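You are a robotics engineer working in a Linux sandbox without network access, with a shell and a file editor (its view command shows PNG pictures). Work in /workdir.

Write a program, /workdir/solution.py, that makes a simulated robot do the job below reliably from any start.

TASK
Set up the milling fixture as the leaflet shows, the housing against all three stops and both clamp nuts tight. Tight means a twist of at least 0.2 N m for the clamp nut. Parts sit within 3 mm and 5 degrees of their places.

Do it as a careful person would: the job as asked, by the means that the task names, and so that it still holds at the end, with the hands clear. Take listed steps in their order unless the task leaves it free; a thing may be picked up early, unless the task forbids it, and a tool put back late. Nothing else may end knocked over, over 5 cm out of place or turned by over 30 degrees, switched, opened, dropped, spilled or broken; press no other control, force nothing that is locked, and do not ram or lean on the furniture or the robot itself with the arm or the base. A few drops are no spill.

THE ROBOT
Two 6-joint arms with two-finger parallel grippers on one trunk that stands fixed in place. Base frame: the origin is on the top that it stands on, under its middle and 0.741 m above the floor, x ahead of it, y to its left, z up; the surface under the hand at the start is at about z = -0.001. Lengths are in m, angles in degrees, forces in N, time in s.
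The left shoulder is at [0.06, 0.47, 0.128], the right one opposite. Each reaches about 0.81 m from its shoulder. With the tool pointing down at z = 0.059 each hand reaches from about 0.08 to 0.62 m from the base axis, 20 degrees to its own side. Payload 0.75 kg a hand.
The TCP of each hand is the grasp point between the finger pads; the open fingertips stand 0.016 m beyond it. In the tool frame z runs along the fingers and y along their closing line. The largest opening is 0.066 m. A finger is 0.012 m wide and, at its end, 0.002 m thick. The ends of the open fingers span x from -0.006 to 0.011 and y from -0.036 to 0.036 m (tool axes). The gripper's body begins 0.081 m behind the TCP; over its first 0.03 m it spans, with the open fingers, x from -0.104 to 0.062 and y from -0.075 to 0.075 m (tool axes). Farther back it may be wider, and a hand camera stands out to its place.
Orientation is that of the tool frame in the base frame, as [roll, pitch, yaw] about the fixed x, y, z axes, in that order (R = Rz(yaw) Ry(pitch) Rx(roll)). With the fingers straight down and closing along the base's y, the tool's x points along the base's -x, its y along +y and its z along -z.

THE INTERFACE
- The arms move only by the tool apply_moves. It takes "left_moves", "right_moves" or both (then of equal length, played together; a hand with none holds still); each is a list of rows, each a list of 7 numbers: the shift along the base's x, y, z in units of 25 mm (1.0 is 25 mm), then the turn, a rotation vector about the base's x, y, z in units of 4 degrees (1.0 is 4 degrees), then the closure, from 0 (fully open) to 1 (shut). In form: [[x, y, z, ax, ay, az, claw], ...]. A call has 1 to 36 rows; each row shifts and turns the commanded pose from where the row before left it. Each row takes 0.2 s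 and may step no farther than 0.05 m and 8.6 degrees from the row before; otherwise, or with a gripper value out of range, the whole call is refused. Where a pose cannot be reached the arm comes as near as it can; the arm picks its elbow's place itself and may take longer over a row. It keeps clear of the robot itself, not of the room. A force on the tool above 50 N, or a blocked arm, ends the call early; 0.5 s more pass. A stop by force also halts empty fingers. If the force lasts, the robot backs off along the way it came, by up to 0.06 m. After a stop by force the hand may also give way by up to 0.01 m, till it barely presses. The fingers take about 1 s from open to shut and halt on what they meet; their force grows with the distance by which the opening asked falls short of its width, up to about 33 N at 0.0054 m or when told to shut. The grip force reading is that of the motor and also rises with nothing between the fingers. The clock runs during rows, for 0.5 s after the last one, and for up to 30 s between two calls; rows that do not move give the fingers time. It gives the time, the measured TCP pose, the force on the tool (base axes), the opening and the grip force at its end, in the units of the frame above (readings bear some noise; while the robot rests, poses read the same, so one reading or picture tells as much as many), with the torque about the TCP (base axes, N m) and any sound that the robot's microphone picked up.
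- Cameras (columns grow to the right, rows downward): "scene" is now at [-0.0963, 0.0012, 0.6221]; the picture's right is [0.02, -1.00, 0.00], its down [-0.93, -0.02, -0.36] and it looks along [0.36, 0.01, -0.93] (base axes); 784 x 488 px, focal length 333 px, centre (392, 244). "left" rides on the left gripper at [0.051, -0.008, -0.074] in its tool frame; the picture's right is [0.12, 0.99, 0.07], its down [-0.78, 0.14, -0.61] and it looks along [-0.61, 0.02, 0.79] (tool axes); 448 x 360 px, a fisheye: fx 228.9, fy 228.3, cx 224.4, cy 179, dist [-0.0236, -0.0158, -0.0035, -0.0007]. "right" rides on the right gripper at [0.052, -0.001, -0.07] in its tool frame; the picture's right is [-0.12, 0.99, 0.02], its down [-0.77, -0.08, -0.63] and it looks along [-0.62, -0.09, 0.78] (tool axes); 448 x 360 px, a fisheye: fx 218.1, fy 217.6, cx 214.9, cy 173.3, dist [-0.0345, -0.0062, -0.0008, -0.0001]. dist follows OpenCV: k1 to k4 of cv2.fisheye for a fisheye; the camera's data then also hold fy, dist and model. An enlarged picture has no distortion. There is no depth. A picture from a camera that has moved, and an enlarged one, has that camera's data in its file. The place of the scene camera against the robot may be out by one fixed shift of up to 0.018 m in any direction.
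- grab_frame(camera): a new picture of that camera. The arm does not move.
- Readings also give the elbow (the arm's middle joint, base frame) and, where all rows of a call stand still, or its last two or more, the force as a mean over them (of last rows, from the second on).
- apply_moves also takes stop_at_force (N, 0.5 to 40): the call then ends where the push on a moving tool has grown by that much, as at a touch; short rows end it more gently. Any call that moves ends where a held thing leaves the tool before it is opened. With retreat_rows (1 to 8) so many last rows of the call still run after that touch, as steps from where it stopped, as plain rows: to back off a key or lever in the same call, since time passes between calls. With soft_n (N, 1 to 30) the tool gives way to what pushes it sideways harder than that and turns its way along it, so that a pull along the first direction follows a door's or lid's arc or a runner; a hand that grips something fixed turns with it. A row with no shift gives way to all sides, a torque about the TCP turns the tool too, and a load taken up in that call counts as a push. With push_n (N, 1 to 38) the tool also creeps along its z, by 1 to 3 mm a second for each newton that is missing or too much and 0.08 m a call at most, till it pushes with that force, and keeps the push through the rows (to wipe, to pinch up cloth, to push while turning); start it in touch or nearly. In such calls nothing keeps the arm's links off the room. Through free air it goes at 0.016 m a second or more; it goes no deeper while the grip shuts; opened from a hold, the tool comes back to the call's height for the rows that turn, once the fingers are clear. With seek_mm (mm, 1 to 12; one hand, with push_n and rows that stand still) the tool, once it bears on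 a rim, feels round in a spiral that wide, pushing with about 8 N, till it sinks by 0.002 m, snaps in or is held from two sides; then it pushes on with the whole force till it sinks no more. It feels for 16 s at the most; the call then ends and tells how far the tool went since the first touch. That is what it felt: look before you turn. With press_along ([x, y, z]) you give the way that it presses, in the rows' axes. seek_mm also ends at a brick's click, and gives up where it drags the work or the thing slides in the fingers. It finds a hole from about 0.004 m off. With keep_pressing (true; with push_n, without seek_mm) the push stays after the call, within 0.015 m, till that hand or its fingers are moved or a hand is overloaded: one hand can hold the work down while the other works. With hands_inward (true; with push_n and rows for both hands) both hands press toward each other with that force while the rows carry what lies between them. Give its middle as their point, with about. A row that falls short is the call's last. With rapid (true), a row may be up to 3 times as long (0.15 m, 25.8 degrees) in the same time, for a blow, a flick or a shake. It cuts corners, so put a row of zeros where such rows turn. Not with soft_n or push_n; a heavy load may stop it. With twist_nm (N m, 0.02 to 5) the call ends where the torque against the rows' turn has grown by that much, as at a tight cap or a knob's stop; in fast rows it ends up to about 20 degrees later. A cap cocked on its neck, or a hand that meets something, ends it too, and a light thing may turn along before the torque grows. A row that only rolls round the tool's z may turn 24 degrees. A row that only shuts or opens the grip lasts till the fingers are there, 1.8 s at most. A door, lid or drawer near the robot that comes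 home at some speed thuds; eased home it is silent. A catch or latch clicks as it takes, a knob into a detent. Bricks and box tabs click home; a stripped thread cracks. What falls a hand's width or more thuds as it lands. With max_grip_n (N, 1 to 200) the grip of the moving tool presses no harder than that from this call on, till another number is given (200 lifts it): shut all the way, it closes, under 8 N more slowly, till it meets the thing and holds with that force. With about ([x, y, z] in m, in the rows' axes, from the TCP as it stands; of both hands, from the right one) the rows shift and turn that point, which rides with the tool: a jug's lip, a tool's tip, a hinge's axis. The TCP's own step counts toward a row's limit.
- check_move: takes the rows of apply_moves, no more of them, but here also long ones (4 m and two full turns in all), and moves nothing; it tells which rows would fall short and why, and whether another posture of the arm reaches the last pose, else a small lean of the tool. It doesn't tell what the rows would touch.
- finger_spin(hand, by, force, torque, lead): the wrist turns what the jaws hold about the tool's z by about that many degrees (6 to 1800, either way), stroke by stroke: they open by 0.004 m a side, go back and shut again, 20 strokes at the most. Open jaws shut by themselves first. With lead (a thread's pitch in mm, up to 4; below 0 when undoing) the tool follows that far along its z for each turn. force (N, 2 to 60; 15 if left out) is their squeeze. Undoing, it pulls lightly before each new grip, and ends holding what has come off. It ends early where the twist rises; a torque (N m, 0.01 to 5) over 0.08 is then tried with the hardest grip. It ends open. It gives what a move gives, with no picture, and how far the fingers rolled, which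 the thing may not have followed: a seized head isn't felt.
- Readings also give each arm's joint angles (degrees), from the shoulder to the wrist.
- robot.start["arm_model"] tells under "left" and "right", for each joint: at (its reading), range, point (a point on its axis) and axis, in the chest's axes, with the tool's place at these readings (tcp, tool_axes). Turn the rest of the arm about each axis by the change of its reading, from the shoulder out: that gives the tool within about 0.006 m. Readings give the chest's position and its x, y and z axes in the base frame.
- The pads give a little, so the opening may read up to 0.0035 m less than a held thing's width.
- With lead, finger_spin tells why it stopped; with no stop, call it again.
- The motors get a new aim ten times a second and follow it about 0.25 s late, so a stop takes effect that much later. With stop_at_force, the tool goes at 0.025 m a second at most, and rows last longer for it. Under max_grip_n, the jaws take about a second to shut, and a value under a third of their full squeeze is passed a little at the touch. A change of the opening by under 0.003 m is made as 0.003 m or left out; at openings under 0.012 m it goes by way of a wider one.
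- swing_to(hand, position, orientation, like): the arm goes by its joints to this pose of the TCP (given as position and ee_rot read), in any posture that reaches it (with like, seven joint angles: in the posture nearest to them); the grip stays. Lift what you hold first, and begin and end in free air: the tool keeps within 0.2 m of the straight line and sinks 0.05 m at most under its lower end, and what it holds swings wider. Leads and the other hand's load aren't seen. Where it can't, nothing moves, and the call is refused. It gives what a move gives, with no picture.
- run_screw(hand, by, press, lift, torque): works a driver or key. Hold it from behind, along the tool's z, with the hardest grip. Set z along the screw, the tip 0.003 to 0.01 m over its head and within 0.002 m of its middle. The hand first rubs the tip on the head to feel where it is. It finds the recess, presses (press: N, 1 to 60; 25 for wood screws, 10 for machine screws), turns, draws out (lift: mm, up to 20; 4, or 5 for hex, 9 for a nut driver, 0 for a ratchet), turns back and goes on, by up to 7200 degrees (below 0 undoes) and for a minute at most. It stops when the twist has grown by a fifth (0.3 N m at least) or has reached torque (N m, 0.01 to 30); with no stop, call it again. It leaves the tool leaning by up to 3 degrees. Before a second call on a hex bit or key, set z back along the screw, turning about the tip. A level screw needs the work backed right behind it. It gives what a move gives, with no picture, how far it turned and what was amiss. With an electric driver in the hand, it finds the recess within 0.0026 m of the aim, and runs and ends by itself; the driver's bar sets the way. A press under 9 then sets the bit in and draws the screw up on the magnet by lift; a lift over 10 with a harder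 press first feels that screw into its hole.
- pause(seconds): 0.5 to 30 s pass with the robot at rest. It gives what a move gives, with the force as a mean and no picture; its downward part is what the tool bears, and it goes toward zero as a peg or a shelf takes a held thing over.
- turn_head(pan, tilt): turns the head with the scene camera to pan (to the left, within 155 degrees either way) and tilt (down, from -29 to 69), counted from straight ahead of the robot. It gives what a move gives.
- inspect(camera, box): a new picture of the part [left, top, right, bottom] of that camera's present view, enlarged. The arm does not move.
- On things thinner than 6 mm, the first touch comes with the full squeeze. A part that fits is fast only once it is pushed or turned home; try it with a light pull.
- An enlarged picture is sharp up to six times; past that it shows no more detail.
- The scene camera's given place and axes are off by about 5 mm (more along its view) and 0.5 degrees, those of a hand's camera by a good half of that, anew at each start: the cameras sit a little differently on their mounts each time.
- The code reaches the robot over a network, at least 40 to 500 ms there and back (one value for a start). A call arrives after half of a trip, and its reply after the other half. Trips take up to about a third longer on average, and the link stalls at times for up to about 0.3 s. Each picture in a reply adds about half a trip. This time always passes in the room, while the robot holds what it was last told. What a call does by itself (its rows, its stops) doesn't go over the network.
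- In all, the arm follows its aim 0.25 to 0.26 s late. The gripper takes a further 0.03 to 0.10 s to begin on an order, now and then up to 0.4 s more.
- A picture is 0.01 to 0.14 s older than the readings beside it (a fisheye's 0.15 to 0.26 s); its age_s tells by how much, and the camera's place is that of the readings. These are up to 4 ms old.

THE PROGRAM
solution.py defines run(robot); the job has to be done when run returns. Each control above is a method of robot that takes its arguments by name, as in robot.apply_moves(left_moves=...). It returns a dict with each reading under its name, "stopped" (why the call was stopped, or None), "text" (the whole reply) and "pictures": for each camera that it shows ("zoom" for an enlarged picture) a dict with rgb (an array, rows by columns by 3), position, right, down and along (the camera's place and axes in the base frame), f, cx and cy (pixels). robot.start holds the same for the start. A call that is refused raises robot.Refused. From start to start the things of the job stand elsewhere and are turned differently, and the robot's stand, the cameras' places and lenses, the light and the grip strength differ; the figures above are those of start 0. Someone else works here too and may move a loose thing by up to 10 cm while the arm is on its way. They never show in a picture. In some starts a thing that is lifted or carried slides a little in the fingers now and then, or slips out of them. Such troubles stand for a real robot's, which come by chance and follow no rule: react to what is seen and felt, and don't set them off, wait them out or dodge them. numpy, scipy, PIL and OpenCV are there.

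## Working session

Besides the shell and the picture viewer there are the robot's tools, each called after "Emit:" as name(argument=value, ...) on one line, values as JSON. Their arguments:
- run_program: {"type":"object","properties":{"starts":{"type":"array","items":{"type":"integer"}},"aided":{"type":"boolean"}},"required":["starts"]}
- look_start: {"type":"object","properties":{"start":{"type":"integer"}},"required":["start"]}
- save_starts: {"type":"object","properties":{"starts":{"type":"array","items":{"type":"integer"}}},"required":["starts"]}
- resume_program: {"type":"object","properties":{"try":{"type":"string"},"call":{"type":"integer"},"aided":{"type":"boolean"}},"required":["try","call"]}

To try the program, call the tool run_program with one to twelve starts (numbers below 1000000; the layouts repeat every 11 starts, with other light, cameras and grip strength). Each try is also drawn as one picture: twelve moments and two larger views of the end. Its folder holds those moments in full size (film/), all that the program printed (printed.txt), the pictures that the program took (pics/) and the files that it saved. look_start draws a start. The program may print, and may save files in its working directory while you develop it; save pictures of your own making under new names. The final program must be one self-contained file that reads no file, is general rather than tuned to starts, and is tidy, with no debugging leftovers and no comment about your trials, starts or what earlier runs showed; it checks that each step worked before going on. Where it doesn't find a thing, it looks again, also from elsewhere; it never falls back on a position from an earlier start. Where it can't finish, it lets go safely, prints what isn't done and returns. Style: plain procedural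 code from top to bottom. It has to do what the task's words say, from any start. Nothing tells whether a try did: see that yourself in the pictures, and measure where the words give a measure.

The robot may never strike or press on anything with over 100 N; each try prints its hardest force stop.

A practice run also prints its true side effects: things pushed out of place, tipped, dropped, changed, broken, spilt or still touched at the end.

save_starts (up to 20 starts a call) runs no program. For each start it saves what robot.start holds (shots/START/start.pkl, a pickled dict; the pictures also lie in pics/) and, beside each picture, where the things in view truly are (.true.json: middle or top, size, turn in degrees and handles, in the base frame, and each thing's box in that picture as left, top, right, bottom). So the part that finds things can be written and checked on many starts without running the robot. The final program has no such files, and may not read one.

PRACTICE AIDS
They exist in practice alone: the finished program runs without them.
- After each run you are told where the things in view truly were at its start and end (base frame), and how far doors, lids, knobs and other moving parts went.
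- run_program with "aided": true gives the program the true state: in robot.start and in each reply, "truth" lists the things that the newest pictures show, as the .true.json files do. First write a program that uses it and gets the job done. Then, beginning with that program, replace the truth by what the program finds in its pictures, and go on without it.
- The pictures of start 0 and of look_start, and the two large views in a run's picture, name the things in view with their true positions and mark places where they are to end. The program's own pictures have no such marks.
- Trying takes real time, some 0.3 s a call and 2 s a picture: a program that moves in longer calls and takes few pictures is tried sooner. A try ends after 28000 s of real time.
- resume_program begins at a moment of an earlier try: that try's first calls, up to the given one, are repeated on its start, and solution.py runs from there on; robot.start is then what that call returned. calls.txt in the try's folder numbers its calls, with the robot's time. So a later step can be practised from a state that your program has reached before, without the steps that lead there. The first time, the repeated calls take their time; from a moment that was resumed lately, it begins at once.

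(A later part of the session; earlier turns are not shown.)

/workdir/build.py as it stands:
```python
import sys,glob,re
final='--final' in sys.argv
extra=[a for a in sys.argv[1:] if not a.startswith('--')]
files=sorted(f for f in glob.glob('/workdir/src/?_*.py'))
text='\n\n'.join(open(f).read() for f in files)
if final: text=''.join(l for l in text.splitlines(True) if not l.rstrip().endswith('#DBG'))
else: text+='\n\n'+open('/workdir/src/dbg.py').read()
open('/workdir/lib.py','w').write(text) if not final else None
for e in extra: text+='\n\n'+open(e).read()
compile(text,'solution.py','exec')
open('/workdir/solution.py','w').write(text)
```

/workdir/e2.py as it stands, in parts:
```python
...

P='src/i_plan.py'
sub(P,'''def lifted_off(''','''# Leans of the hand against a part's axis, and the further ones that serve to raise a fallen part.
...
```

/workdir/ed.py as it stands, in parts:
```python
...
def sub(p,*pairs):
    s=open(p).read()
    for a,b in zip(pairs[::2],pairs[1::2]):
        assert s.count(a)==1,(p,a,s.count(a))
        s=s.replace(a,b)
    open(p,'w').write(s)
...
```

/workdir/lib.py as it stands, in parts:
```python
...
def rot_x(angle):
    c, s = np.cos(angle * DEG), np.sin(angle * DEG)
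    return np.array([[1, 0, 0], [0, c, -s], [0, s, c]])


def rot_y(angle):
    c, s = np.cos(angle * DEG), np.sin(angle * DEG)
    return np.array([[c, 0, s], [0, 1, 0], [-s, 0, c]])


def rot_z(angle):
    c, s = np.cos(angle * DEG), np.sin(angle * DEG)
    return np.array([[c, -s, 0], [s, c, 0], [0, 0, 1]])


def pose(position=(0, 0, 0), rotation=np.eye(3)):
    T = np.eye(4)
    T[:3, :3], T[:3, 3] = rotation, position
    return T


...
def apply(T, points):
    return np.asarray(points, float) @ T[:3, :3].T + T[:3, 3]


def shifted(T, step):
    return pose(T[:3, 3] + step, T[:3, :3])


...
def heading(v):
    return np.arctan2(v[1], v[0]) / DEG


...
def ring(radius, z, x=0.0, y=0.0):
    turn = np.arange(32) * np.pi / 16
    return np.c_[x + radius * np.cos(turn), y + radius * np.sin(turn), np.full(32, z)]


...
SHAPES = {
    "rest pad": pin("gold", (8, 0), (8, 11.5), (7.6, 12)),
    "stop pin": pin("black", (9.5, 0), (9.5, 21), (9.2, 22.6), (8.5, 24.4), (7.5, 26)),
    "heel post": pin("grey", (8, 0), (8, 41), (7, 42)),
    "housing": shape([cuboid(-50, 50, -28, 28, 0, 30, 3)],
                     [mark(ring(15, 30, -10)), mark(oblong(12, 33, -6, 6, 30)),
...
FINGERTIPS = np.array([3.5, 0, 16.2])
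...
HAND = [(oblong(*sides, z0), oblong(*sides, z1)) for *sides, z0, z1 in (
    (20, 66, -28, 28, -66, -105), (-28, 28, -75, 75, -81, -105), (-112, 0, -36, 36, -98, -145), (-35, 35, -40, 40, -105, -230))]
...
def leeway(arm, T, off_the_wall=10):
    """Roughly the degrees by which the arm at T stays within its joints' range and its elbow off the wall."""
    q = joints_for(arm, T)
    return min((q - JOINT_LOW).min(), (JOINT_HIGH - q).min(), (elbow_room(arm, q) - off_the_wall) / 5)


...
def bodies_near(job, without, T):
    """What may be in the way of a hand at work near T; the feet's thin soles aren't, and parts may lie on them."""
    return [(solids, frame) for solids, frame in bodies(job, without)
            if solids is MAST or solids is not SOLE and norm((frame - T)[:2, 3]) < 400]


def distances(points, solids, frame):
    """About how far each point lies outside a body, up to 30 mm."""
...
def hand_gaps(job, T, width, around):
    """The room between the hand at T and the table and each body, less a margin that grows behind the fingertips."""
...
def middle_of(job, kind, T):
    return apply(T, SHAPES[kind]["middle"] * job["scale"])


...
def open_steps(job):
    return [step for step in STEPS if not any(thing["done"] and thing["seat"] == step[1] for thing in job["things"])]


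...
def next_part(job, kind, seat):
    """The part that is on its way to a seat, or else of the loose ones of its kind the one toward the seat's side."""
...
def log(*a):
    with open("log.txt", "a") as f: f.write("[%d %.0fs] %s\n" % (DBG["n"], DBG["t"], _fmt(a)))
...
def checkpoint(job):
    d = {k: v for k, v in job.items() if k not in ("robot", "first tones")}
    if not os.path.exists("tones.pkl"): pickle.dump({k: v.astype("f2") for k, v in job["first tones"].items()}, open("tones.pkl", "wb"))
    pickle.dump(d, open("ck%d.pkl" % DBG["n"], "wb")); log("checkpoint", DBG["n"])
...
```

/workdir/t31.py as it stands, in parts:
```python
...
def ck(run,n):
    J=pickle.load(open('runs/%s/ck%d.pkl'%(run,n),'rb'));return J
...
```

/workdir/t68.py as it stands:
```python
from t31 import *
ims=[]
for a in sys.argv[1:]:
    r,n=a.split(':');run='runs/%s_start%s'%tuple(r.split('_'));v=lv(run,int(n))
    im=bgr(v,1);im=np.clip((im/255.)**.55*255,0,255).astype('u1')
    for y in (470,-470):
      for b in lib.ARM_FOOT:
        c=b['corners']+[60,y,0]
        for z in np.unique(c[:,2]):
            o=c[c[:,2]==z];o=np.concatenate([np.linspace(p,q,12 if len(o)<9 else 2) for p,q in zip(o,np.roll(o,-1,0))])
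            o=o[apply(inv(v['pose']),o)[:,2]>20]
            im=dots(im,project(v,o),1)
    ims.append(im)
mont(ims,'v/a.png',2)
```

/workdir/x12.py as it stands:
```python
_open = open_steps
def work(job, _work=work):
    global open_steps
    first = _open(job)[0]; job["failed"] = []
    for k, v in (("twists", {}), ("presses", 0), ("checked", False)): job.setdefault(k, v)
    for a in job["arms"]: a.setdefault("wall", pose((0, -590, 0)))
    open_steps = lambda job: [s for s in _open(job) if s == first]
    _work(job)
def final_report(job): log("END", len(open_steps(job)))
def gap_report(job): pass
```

Emit:
resume_program(try="032_start2", call=184, aided=true)

```text
start 2: the program ran to its end; ended at 495 s after 106 calls; force stops 0; side effects: none; picture: runs/042_start2/film.png
truly, at the start (base frame, m): fixture plate middle [0.157, 0.0, 0.037], turned -86.0 degrees; rest pad middle [0.2, 0.308, 0.015], turned 26.0 degrees; rest pad middle [0.118, 0.244, 0.015], turned 97.0 degrees; rest pad middle [0.188, 0.262, 0.015], turned -38.0 degrees; stop pin middle [0.114, 0.291, 0.022], turned 68.0 degrees; stop pin middle [0.286, -0.274, 0.022], turned -166.0 degrees; stop pin middle [0.123, 0.197, 0.022], turned -128.0 degrees; heel post middle [0.276, -0.228, 0.029], turned -144.0 degrees; heel post middle [0.213, 0.353, 0.029], turned -76.0 degrees; setting block middle [0.3, -0.339, 0.022], turned 102.0 degrees; bearing housing middle [0.16, -0.278, 0.011], turned -115.0 degrees; strap clamp middle [-0.038, -0.199, 0.002], turned -65.0 degrees; strap clamp middle [0.103, -0.237, 0.002], turned -114.0 degrees; clamp nut middle [0.012, 0.267, 0.004], turned -50.0 degrees; clamp nut middle [0.037, 0.147, 0.004], turned -64.0 degrees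; leaflet middle [0.391, 0.052, 0.14], turned -91.0 degrees
truly, at the end (base frame, m): fixture plate middle [0.157, 0.0, 0.037], turned -86.0 degrees; rest pad middle [0.137, 0.035, 0.017], turned 114.0 degrees; rest pad middle [0.118, 0.244, 0.015], turned 97.0 degrees; rest pad middle [0.171, 0.037, 0.017], turned -9.0 degrees; stop pin middle [0.114, 0.291, 0.022], turned 68.0 degrees; stop pin middle [0.286, -0.274, 0.022], turned -166.0 degrees; stop pin middle [0.123, 0.197, 0.022], turned -128.0 degrees; heel post middle [0.276, -0.228, 0.029], turned -144.0 degrees; heel post middle [0.212, 0.356, 0.029], turned -77.0 degrees; setting block middle [0.3, -0.339, 0.022], turned 102.0 degrees; bearing housing middle [0.16, -0.278, 0.011], turned -115.0 degrees; strap clamp middle [-0.038, -0.199, 0.002], turned -65.0 degrees; strap clamp middle [0.103, -0.237, 0.002], turned -114.0 degrees; clamp nut middle [0.012, 0.267, 0.004], turned -50.0 degrees; clamp nut middle [0.037, 0.147, 0.004], turned -64.0 degrees; heel block middle [0.29, -0.293, 0.006], turned -78.0 degrees
```

```bash
cd /workdir && cat > f3.sh <<'E'
for d in "$@"; do for e in runs/${d}_start*; do echo "== $e"; grep -h "PINCH\|NUDGE\|NO PLAN\|gripped\|STOP\|not settled\|MISSED\|END\|\] plan\|HEARD\|HAND V" $e/log.txt | tr -s ' ' | sed 's/\(\.[0-9]\)[0-9]*/\1/g' | cut -c1-135 | head -${N:-14}; done; done
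E
ls runs | tail -3; bash f3.sh 040 041 042
```

```text
040_start0
041_start1
042_start2
== runs/040_start0
[190 0s] NO PLAN rest pad 0 166 [ 94.0 299.7 6.2] up [-0.9 -0.0 0.2]
[216 335s] NO PLAN rest pad 0 166 [ 93.8 299.7 5.9] up [-0.9 -0.0 0.2]
[241 390s] NO PLAN rest pad 0 166 [ 94.2 299.6 5.9] up [-0.9 -0.0 0.2]
[267 448s] NO PLAN rest pad 0 166 [ 94.1 299.7 5.9] up [-0.9 -0.0 0.1]
[293 504s] NO PLAN rest pad 0 166 [ 94.0 299.8 5.9] up [-0.9 0.0 0.2]
[319 559s] NO PLAN rest pad 0 166 [ 94.0 299.8 6.0] up [-0.9 -0.0 0.2]
[344 613s] NO PLAN rest pad 0 166 [ 94.1 299.9 5.9] up [-0.9 -0.0 0.2]
[368 667s] NO PLAN rest pad 0 166 [ 94.1 299.7 5.9] up [-0.9 0. 0.2]
[392 721s] NO PLAN rest pad 0 166 [ 94.0 299.7 5.8] up [-0.9 -0.0 0.2]
[417 775s] NO PLAN rest pad 0 166 [ 94.1 299.9 5.8] up [-0.9 0. 0.2]
[442 829s] NO PLAN rest pad 0 166 [ 94.2 299.5 5.9] up [-0.9 0. 0.1]
[468 885s] NO PLAN rest pad 0 166 [ 94.3 299.8 5.9] up [-0.9 0.0 0.2]
[494 954s] END 1
== runs/041_start1
[128 0s] NO PLAN rest pad 19 187 [ 58.2 344.7 -0.2] up [-0.9 0.0 0.2]
[136 0s] PINCH 6.5 span 28.1 at [-3.6 -2.1 1.5] closing [0.2 0.2 0.9] [-97. 3. 138. 6. 59. 3.] to [324. 122. -0.5] 2.0
[145 176s] gripped -2.1 [-0.6 -0.1 0.2 0.0 0.9 0.1 ] [ 0.3 0. -0.1]
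[185 265s] plan rest pad [327. 123. -0.] up [-1. 0. 0.] -> [ 76. 162. -14. 180. 90. 0.] ('left', 16) lean 90 span 16 cost 29.5 [-54. 37
[196 308s] gripped -1.4 [ 1.7 -0.2 0.3 0.6 -0.2 -0.3] [ 0.8 -0.9 -1.2]
[213 327s] plan rest pad [360. -3. -0.] up [-1. -0. 0.] -> [-38. 18. 0. 0.] ('left', 10) lean 49 span 16 cost 19.3 [-51. 42. 89. -54. 2
[223 340s] gripped -1.4 [-2.3 0.0 -0.0 0.2 -0.3 0.4] [-1.6 2.3 0.3]
[254 376s] END 0
== runs/042_start2
[184 0s] NO PLAN rest pad 0 114 [111.6 347.6 4.5] up [-1. 0.0 -0. ]
[185 0s] PINCH 11.8 span 25.9 at [-1.8 -1.7 0.9 ] closing [-0. -0.3 -0.9] [-75. 1. 138. 3. 58. 11.] to [240. 182. 4.8] 4.1
[193 300s] gripped -1.6 [ 0.8 -0.2 1.5 -0.1 0.5 -0.7 ] [-0.7 2.4 0.2]
[227 374s] plan rest pad [242. 187. 5.] up [-1. 0. 0.] -> [-215. -84. -14. 270. 90. 0.] ('left', 15) lean 90 span 15 cost 35.0 [-57. 19
[239 422s] gripped -1.5 [-0.2 -0.3 1.4 0.8 -0.7 -0.3] [-0.8 1.1 0.8]
[259 444s] plan rest pad [ 59. 196. 5.] up [-1. -0. 0.] -> [-38. -18. 0. 0.] ('left', 9) lean 49 span 15 cost 24.5 [-118. 26. 116. 35. 
[268 459s] gripped -1.5 [-0.4 0.2 0.6 0.0 0.2 -0.0] [1.2 2.6 1.8]
[290 495s] END 0
```

```bash
cd /workdir; grep -h refused runs/040_start0/log.txt | head -8 | tr -s ' ' | cut -c1-150; python3 t68.py 032_0:187 032_0:190
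```

```text
[191 0s] . refused inf [ 86.63 300.91 19.03] [-105. -6. 145. 30. 46. 71.] : row 6, 7 
[192 0s] . refused inf [ 83.89 301.39 16.44] [-122. 4. 144. 44. 54. 42.] : row 6, 7 
[193 0s] . refused inf [ 89.47 300.41 20.56] [-120. 2. 145. 44. 55. -136.] : row 6, 7 
[194 0s] . refused inf [ 86.96 300.85 19.26] [-130. 13. 143. 49. 62. -151.] : row 5, 6, 7 
[195 0s] . refused inf [ 86.1 301.01 15.82] [-105. -5. 145. 30. 45. 70.] : row 6, 7 
[196 0s] . refused inf [ 92.57 299.86 18.21] [-103. -6. 145. 30. 45. -108.] : row 6, 7 
[197 0s] . refused inf [ 88.93 300.51 17.35] [-120. 3. 145. 45. 54. -137.] : row 6, 7 
[198 0s] . refused inf [ 83.35 301.49 13.23] [-122. 5. 144. 44. 54. 41.] : row 5, 6, 7 
```

View /workdir/v/a.png

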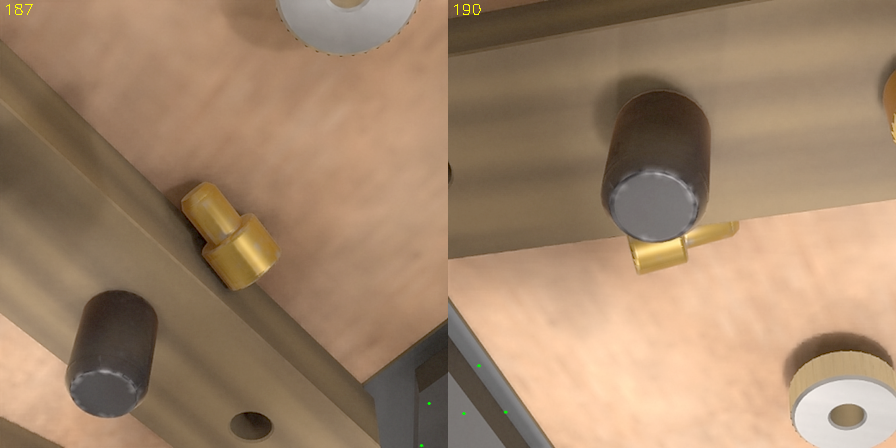

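Emit:
resume_program(try="031_start8", call=282, aided=true)

```text
start 8: the program ran to its end; ended at 622 s after 112 calls; force stops 0; side effects: none; picture: runs/043_start8/film.png
truly, at the start (base frame, m): fixture plate middle [0.199, 0.017, 0.036], turned -89.0 degrees; rest pad middle [0.169, 0.354, 0.011], turned -8.0 degrees; rest pad middle [0.171, 0.301, 0.011], turned -26.0 degrees; rest pad middle [0.173, 0.248, 0.011], turned -5.0 degrees; stop pin middle [0.297, 0.394, 0.019], turned -50.0 degrees; stop pin middle [0.284, 0.343, 0.019], turned -175.0 degrees; stop pin middle [0.271, 0.291, 0.019], turned -60.0 degrees; heel post middle [0.324, -0.201, 0.027], turned -71.0 degrees; heel post middle [0.324, -0.254, 0.027], turned -36.0 degrees; setting block middle [0.325, -0.328, 0.02], turned 91.0 degrees; bearing housing middle [0.18, -0.214, 0.007], turned -121.0 degrees; strap clamp middle [0.018, -0.157, -0.003], turned -98.0 degrees; strap clamp middle [0.112, -0.313, -0.003], turned -119.0 degrees; clamp nut middle [0.018, 0.167, -0.001], turned -59.0 degrees; clamp nut middle [0.075, 0.173, -0.001], turned -82.0 degrees; leaflet middle [0.518, 0.058, 0.122], turned -86.0 degrees
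truly, at the end (base frame, m): fixture plate middle [0.199, 0.017, 0.036], turned -89.0 degrees; rest pad middle [0.179, 0.057, 0.014], turned 88.0 degrees; rest pad middle [0.217, 0.058, 0.014], turned -123.0 degrees; rest pad middle [0.2, -0.023, 0.014], turned -170.0 degrees; stop pin middle [0.297, 0.396, 0.019], turned -50.0 degrees; stop pin middle [0.284, 0.345, 0.019], turned -176.0 degrees; stop pin middle [0.271, 0.293, 0.019], turned -61.0 degrees; heel post middle [0.324, -0.201, 0.027], turned -71.0 degrees; heel post middle [0.324, -0.254, 0.027], turned -36.0 degrees; setting block middle [0.325, -0.328, 0.02], turned 91.0 degrees; bearing housing middle [0.18, -0.214, 0.007], turned -121.0 degrees; strap clamp middle [0.018, -0.157, -0.003], turned -98.0 degrees; strap clamp middle [0.112, -0.313, -0.003], turned -119.0 degrees; clamp nut middle [0.018, 0.167, -0.001], turned -59.0 degrees; clamp nut middle [0.075, 0.173, -0.001], turned -82.0 degrees; stop block middle [0.284, 0.345, 0.001], turned -104.0 degrees
```

Emit:
resume_program(try="032_start5", call=376, aided=true)

```text
start 5: the program ran to its end; ended at 811 s after 99 calls; force stops 0; side effects: none; picture: runs/044_start5/film.png
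truly, at the start (base frame, m): fixture plate middle [0.208, -0.028, 0.038], turned -97.0 degrees; rest pad middle [0.153, 0.321, 0.015], turned -121.0 degrees; rest pad middle [0.142, 0.272, 0.015], turned -80.0 degrees; rest pad middle [0.262, 0.216, 0.015], turned 58.0 degrees; stop pin middle [0.277, -0.341, 0.022], turned -153.0 degrees; stop pin middle [0.13, 0.224, 0.022], turned 52.0 degrees; stop pin middle [0.281, 0.262, 0.022], turned 78.0 degrees; heel post middle [0.277, -0.291, 0.03], turned -85.0 degrees; heel post middle [0.3, 0.308, 0.03], turned -107.0 degrees; setting block middle [0.275, -0.411, 0.023], turned 89.0 degrees; bearing housing middle [0.174, -0.275, 0.01], turned -81.0 degrees; strap clamp middle [0.033, -0.188, 0.001], turned -84.0 degrees; strap clamp middle [-0.006, -0.31, 0.001], turned -73.0 degrees; clamp nut middle [-0.009, 0.277, 0.003], turned -89.0 degrees; clamp nut middle [0.059, 0.222, 0.003], turned -87.0 degrees; leaflet middle [0.468, 0.059, 0.121], turned -91.0 degrees
truly, at the end (base frame, m): fixture plate middle [0.208, -0.028, 0.038], turned -97.0 degrees; rest pad middle [0.195, 0.012, 0.017], turned 100.0 degrees; rest pad middle [0.23, 0.008, 0.017], turned 139.0 degrees; rest pad middle [0.204, -0.065, 0.017], turned 120.0 degrees; stop pin middle [0.277, -0.341, 0.022], turned -153.0 degrees; stop pin middle [0.25, 0.002, 0.024], turned -46.0 degrees; stop pin middle [0.281, 0.262, 0.022], turned 78.0 degrees; heel post middle [0.277, -0.291, 0.03], turned -85.0 degrees; heel post middle [0.3, 0.308, 0.03], turned -107.0 degrees; setting block middle [0.275, -0.411, 0.023], turned 89.0 degrees; bearing housing middle [0.174, -0.275, 0.01], turned -81.0 degrees; strap clamp middle [0.033, -0.188, 0.001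], turned -84.0 degrees; strap clamp middle [-0.006, -0.31, 0.001], turned -73.0 degrees; clamp nut middle [-0.011, 0.275, 0.003], turned -94.0 degrees; clamp nut middle [0.059, 0.222, 0.003], turned -87.0 degrees; heel block middle [0.276, -0.361, 0.005], turned -91.0 degrees
```

```bash
cd /workdir && bash f3.sh 043 044
```

```text
== runs/043_start8
[282 0s] NO PLAN rest pad 0 163 [260. 250.1 0.2] up [-1. 0. -0.0]
[283 0s] PINCH 14.2 span 29.1 at [-1.8 -3.5 1.8 ] closing [ 0.0 -0.3 -0.9] [ -56. 23. 111. 14. 62. -138.] to [372. 146. 0.0] 2.9
[292 427s] gripped -1.9 [-0.8 0.2 1.9 -0.3 -0.2 -0.1] [-0.1 -1.6 1.2]
[325 497s] plan rest pad [372. 144. 0.] up [-1. 0. 0.] -> [-25. 118. -14. 45. 90. 0.] ('left', 15) lean 90 span 17 cost 28.8 [-45. 38. 
[335 541s] gripped -1.5 [-0.2 -0.1 1.4 -0.2 0.0 0.1] [ 0.6 -0.7 1.7]
[358 572s] plan rest pad [324. 43. -0.] up [-1. -0. 0.] -> [38. 0. 0. 0.] ('right', 10) lean 49 span 17 cost 19.3 [ 49. 62. 49. 43. 70.
[367 586s] gripped -1.3 [ 0.7 -1.4 1.4 0.2 -0.1 0.3] [2.9 1.9 3.2]
[394 622s] END 0
== runs/044_start5
[376 0s] NO PLAN stop pin 0 156 [ 98.1 245.9 6.4] up [-1. -0.0 -0.0]
[377 0s] PINCH 10.4 span 40.4 at [-1.6 -3.8 8.5] closing [-0.0 0.3 0.9] [-82. 4. 132. -1. 45. 109.] to [ 72. 146. 6.2] 1.4
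[388 607s] gripped -11.7 [-0.1 0.4 0.6 0.1 -0.0 -0.1] [-0.3 0.9 1.3]
[409 667s] NO PLAN stop pin 0 157 [ 99.8 250.1 5.5] up [-1. 0. 0.]
[410 667s] PINCH 12.9 span 23.7 at [-1.8 -2.0 18.6] closing [0. 0.9 0.3] [-97. 14. 124. 18. 57. 42.] to [ 72. 146. 5.5] 2.3
[418 691s] gripped -6.0 [-0.1 -0.4 0.9 0.4 0.2 -0.3] [-0.7 1.1 1.4]
[441 751s] plan stop pin [104. 252. 5.] up [-1. 0. 0.] -> [-34. 38. 0. 0.] ('left', 8) lean 41 span 19 cost 25.0 [-108. 30. 115. 28. 79
[449 771s] gripped -1.2 [ 0.5 -0.8 -0.1 -0.3 -0.2 -0.4] [0.8 2. 0.9]
[475 810s] END 0
```

```bash
cd /workdir && cat > t71.py <<'E'
from t31 import *
lib.trace=lambda *a:None
J=ck('032_start0',190);J['failed']=[];kind,seat=open_steps(J)[0];t=next_part(J,kind,seat)
job=J;thing=t
arm, around = job["arms"][0], bodies_near(job, thing, thing["pose"])
corners = apply(thing["pose"], SHAPES[thing["kind"]]["corners"] * job["scale"]);middle=middle_of(job,kind,t['pose'])
for way in ring(1,0)[::2]:
    room = [min(distances(corners + way * length, *body).min() for body in around) for length in (0, 15, 30, 45)]
    rear = corners[corners @ way < (corners @ way).min() + 3].mean(0)
    tip = np.r_[(rear - 9 * way)[:2], middle[2] - 2]
    best=[]
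    for roll, lean, turn in itertools.product((-25, 0, 25), (-35, 0, 35), (0, 90, 180, 270)):
        start = pose(tip, rot_z(heading(way)) @ rot_x(roll) @ rot_y(180 + lean) @ rot_z(turn)) @ pose(-FINGERTIPS)
        best.append((min(min(hand_gaps(job,shifted(start,way*l),2,around).min(),leeway(arm,shifted(start,way*l))) for l in (0,25,50)).round(1),roll,lean,turn))
    print('%.0f'%heading(way),np.round(room),'r %.0f'%norm((tip-arm['shoulder'])[:2]),*max(best))
E
python3 t71.py
```

```text
0 [ -0. -10. -10. -10.] r 174 -9.4 0 0 180
23 [ -0. -10. -10. -10.] r 186 -9.4 0 0 90
45 [ -0.  -9. -10. -10.] r 189 -9.4 0 0 180
68 [-0. -4. -7. -9.] r 192 -3.5 -25 -35 0
90 [-0.  2.  5.  8.] r 193 -3.5 -25 0 90
112 [-0.  8. 17. 21.] r 194 -6.2 -25 0 270
135 [-0. 12. 25. 29.] r 193 -7.7 -25 35 270
158 [-0. 15. 21. 15.] r 184 -8.5 0 35 270
180 [-0. 15. 13. -1.] r 171 -9.0 0 35 270
-158 [-0. 12. 15. -0.] r 165 -9.4 0 35 180
-135 [-0.  8. 17. 12.] r 161 -7.2 25 35 180
-113 [-0.  3.  5.  8.] r 157 0.0 25 35 180
-90 [ -0.  -4.  -7. -10.] r 153 -2.6 25 0 0
-67 [ -0.  -9. -10. -10.] r 152 -9.4 0 0 270
-45 [ -0. -10. -10. -10.] r 153 -9.5 0 0 90
-23 [ -0. -10. -10. -10.] r 158 -9.4 0 0 90
```

```bash
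cd /workdir && python3 - <<'E'
from ed import sub
sub('src/i_plan.py','''            start = pose(tip, rot_z(heading(way)) @ rot_x(roll) @ rot_y(180 + lean) @ rot_z(turn)) @ pose(-FINGERTIPS)
''','''            slant = pose((0, -roll / 8, 0), rot_x(roll) @ rot_y(180 + lean) @ rot_z(turn))
            start = pose(tip, rot_z(heading(way))) @ slant @ pose(-FINGERTIPS)
''')
E
python3 build.py x12.py; awk '$1>=278 && $1<=305 {printf "%s:%d%s ", $1,$2,substr($4,1,1)}' runs/037_start51/calls.txt; ls runs/033_start29/ck* | tr '\n' ' ' | sed 's/runs.033_start29.//g'
```

```text
278:349a 279:349i 280:350a 281:351a 282:353a 283:354a 284:356a 285:356i 286:358a 287:359a 288:361a 289:365a 290:365i 291:366i 292:366i 293:367i 294:367i 295:367i 296:368i 297:368i 298:368i 299:369i 300:391a 301:392i 302:400a 303:400i 304:426c 305:426c ck107.pkl ck144.pkl ck183.pkl ck223.pkl ck257.pkl ck294.pkl ck333.pkl ck374.pkl ck413.pkl ck455.pkl ck494.pkl ck549.pkl ck584.pkl ck592.pkl ck602.pkl ck612.pkl ck667.pkl ck77.pkl ck838.pkl 
```

Emit:
resume_program(try="032_start0", call=190, aided=true)

```text
start 0: the program ran to its end; ended at 539 s after 132 calls; force stops 0; side effects: none; picture: runs/045_start0/film.png
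truly, at the start (base frame, m): fixture plate middle [0.202, 0.007, 0.04], turned -85.0 degrees; rest pad middle [0.136, 0.337, 0.018], turned 147.0 degrees; rest pad middle [0.221, 0.249, 0.018], turned -45.0 degrees; rest pad middle [0.116, 0.243, 0.018], turned 106.0 degrees; stop pin middle [0.217, 0.344, 0.024], turned -6.0 degrees; stop pin middle [0.219, 0.297, 0.024], turned -167.0 degrees; stop pin middle [0.126, 0.29, 0.024], turned 90.0 degrees; heel post middle [0.309, -0.182, 0.032], turned 157.0 degrees; heel post middle [0.312, -0.23, 0.032], turned 26.0 degrees; setting block middle [0.316, -0.297, 0.025], turned 93.0 degrees; bearing housing middle [0.186, -0.215, 0.013], turned -73.0 degrees; strap clamp middle [0.059, -0.222, 0.005], turned -77.0 degrees; strap clamp middle [0.192, -0.346, 0.005], turned -121.0 degrees; clamp nut middle [0.035, 0.28, 0.006], turned -123.0 degrees; clamp nut middle [0.039, 0.124, 0.006], turned -87.0 degrees; leaflet middle [0.437, 0.117, 0.135], turned -96.0 degrees
truly, at the end (base frame, m): fixture plate middle [0.202, 0.007, 0.04], turned -85.0 degrees; rest pad middle [0.181, 0.042, 0.02], turned -151.0 degrees; rest pad middle [0.216, 0.044, 0.02], turned -12.0 degrees; rest pad middle [0.117, 0.243, 0.018], turned 106.0 degrees; stop pin middle [0.217, 0.344, 0.024], turned -6.0 degrees; stop pin middle [0.219, 0.296, 0.024], turned -167.0 degrees; stop pin middle [0.127, 0.29, 0.024], turned 90.0 degrees; heel post middle [0.309, -0.182, 0.032], turned 157.0 degrees; heel post middle [0.312, -0.23, 0.032], turned 26.0 degrees; setting block middle [0.316, -0.297, 0.025], turned 93.0 degrees; bearing housing middle [0.186, -0.215, 0.013], turned -73.0 degrees; strap clamp middle [0.059, -0.222, 0.005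], turned -77.0 degrees; strap clamp middle [0.192, -0.346, 0.005], turned -121.0 degrees; clamp nut middle [0.035, 0.28, 0.006], turned -123.0 degrees; clamp nut middle [0.039, 0.124, 0.006], turned -87.0 degrees; stop block middle [0.219, 0.296, 0.009], turned -87.0 degrees
```

```bash
cd /workdir && bash f3.sh 045; cat > x13.py <<'E'
def work(job): checkpoint(job)
def finish(job): pass
E
python3 build.py x13.py
```

```text
== runs/045_start0
[190 0s] NO PLAN rest pad 0 166 [ 94.0 299.7 6.2] up [-0.9 -0.0 0.2]
[199 0s] NUDGE [-19.1 -46.1 0. ] [ 0.5 0.4 -0.7] -210.7
[205 308s] STOP left stopped in row 6 (left hand): the force on the tool changed by as much as was asked; the commanded pose now lies o
[227 350s] plan rest pad [ 80. 292. 6.] up [-1. -0. 0.] -> [-184. -117. -14. 270. 90. 0.] ('left', 29) lean 90 span 24 cost 45.5 [-86. 
[241 402s] gripped -1.3 [ 0.2 0.4 -0.9 0.7 -0.3 0.1] [ 0.6 1.4 -0.5]
[279 463s] plan rest pad [ 72. 181. 6.] up [-1. 0. 0.] -> [-38. -18. 0. 0.] ('left', 9) lean 49 span 15 cost 20.9 [-115. 29. 112. 40. 6
[292 491s] gripped -1.5 [-0.2 -0.1 -0.5 0.0 0.3 0.1] [-1.3 -1.4 -1. ]
[322 539s] END 0
```

Emit:
run_program(starts=[51], aided=true)

```text
start 51: the program ran to its end; ended at 100 s after 77 calls; force stops 0; side effects: none; picture: runs/046_start51/film.png
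truly, at the start (base frame, m): fixture plate middle [0.193, -0.095, 0.035], turned -90.0 degrees; rest pad middle [0.342, 0.198, 0.013], turned -14.0 degrees; rest pad middle [0.178, 0.245, 0.013], turned 45.0 degrees; rest pad middle [0.195, 0.2, 0.013], turned 0.0 degrees; stop pin middle [0.359, 0.153, 0.02], turned -19.0 degrees; stop pin middle [0.323, -0.364, 0.02], turned 107.0 degrees; stop pin middle [0.161, 0.29, 0.02], turned 120.0 degrees; heel post middle [0.325, 0.243, 0.028], turned -64.0 degrees; heel post middle [0.317, -0.411, 0.028], turned 65.0 degrees; setting block middle [0.308, -0.478, 0.021], turned 82.0 degrees; bearing housing middle [0.143, -0.316, 0.009], turned -63.0 degrees; strap clamp middle [-0.005, -0.21, 0.0], turned -63.0 degrees; strap clamp middle [0.185, -0.518, 0.0], turned -85.0 degrees; clamp nut middle [0.052, 0.187, 0.002], turned -54.0 degrees; clamp nut middle [0.116, 0.099, 0.002], turned -62.0 degrees; heel block middle [0.315, -0.431, 0.004], turned -98.0 degrees
truly, at the end (base frame, m): fixture plate middle [0.193, -0.095, 0.035], turned -90.0 degrees; rest pad middle [0.342, 0.198, 0.013], turned -14.0 degrees; rest pad middle [0.178, 0.245, 0.013], turned 45.0 degrees; rest pad middle [0.195, 0.2, 0.013], turned 0.0 degrees; stop pin middle [0.359, 0.153, 0.02], turned -19.0 degrees; stop pin middle [0.323, -0.364, 0.02], turned 107.0 degrees; stop pin middle [0.161, 0.29, 0.02], turned 120.0 degrees; heel post middle [0.325, 0.243, 0.028], turned -64.0 degrees; heel post middle [0.317, -0.411, 0.028], turned 65.0 degrees; setting block middle [0.308, -0.478, 0.021], turned 82.0 degrees; bearing housing middle [0.143, -0.316, 0.009], turned -63.0 degrees; strap clamp middle [-0.005, -0.21, 0.0], turned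 -63.0 degrees; strap clamp middle [0.185, -0.518, 0.0], turned -85.0 degrees; clamp nut middle [0.052, 0.187, 0.002], turned -54.0 degrees; clamp nut middle [0.116, 0.099, 0.002], turned -62.0 degrees; heel block middle [0.315, -0.431, 0.004], turned -98.0 degrees
```

```bash
cd /workdir && ls && cat x12.py && cat x13.py && cat resume.txt
```

```text
__pycache__
build.py
chk.py
dev.py
e.py
e1.py
e2.py
e3.py
ed.py
ev.sh
exam.pkl
f.sh
f2.sh
f3.sh
final_037.py
k0.py
lg.py
lib.py
lib_keep.py
mont.py
o1.txt
o2.txt
obs.pkl
pics
resume.txt
runs
shots
solution.py
src
src_021
src_029
src_030
src_033
src_037
start0
strapcases.pkl
t1.py
t10.py
t11.py
t12.py
t13.py
t14.py
t15.py
t16.py
t17.py
t18.py
t19.py
t2.py
t20.py
t21.py
t22.py
t23.py
t24.py
t25.py
t26.py
t27.py
t28.py
t29.py
t3.py
t30.py
t31.py
t32.py
t33.py
t34.py
t35.py
t36.py
t37.py
t38.py
t39.py
t4.py
t40.py
t41.py
t42.py
t43.py
t44.py
t45.py
t46.py
t47.py
t48.py
t49.py
t5.py
t50.py
t6.py
t60.py
t61.py
t62.py
t63.out
t63.py
t64.py
t65.py
t66.py
t67.py
t68.py
t69.py
t7.py
t70.py
t71.py
t8.py
t9.py
v
v0.py
x1.py
x10.py
x11.py
x12.py
x13.py
x2.py
x3.py
x4.py
x5.py
x6.py
x7.py
x8.py
x9.py
_open = open_steps
def work(job, _work=work):
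    global open_steps
    first = _open(job)[0]; job["failed"] = []
    for k, v in (("twists", {}), ("presses", 0), ("checked", False)): job.setdefault(k, v)
    for a in job["arms"]: a.setdefault("wall", pose((0, -590, 0)))
    open_steps = lambda job: [s for s in _open(job) if s == first]
    _work(job)
def final_report(job): log("END", len(open_steps(job)))
def gap_report(job): pass
def work(job): checkpoint(job)
def finish(job): pass
032_start0 190
032_start1 109
032_start2 184
031_start4 211
031_start8 282
032_start3 504
032_start5 376
```

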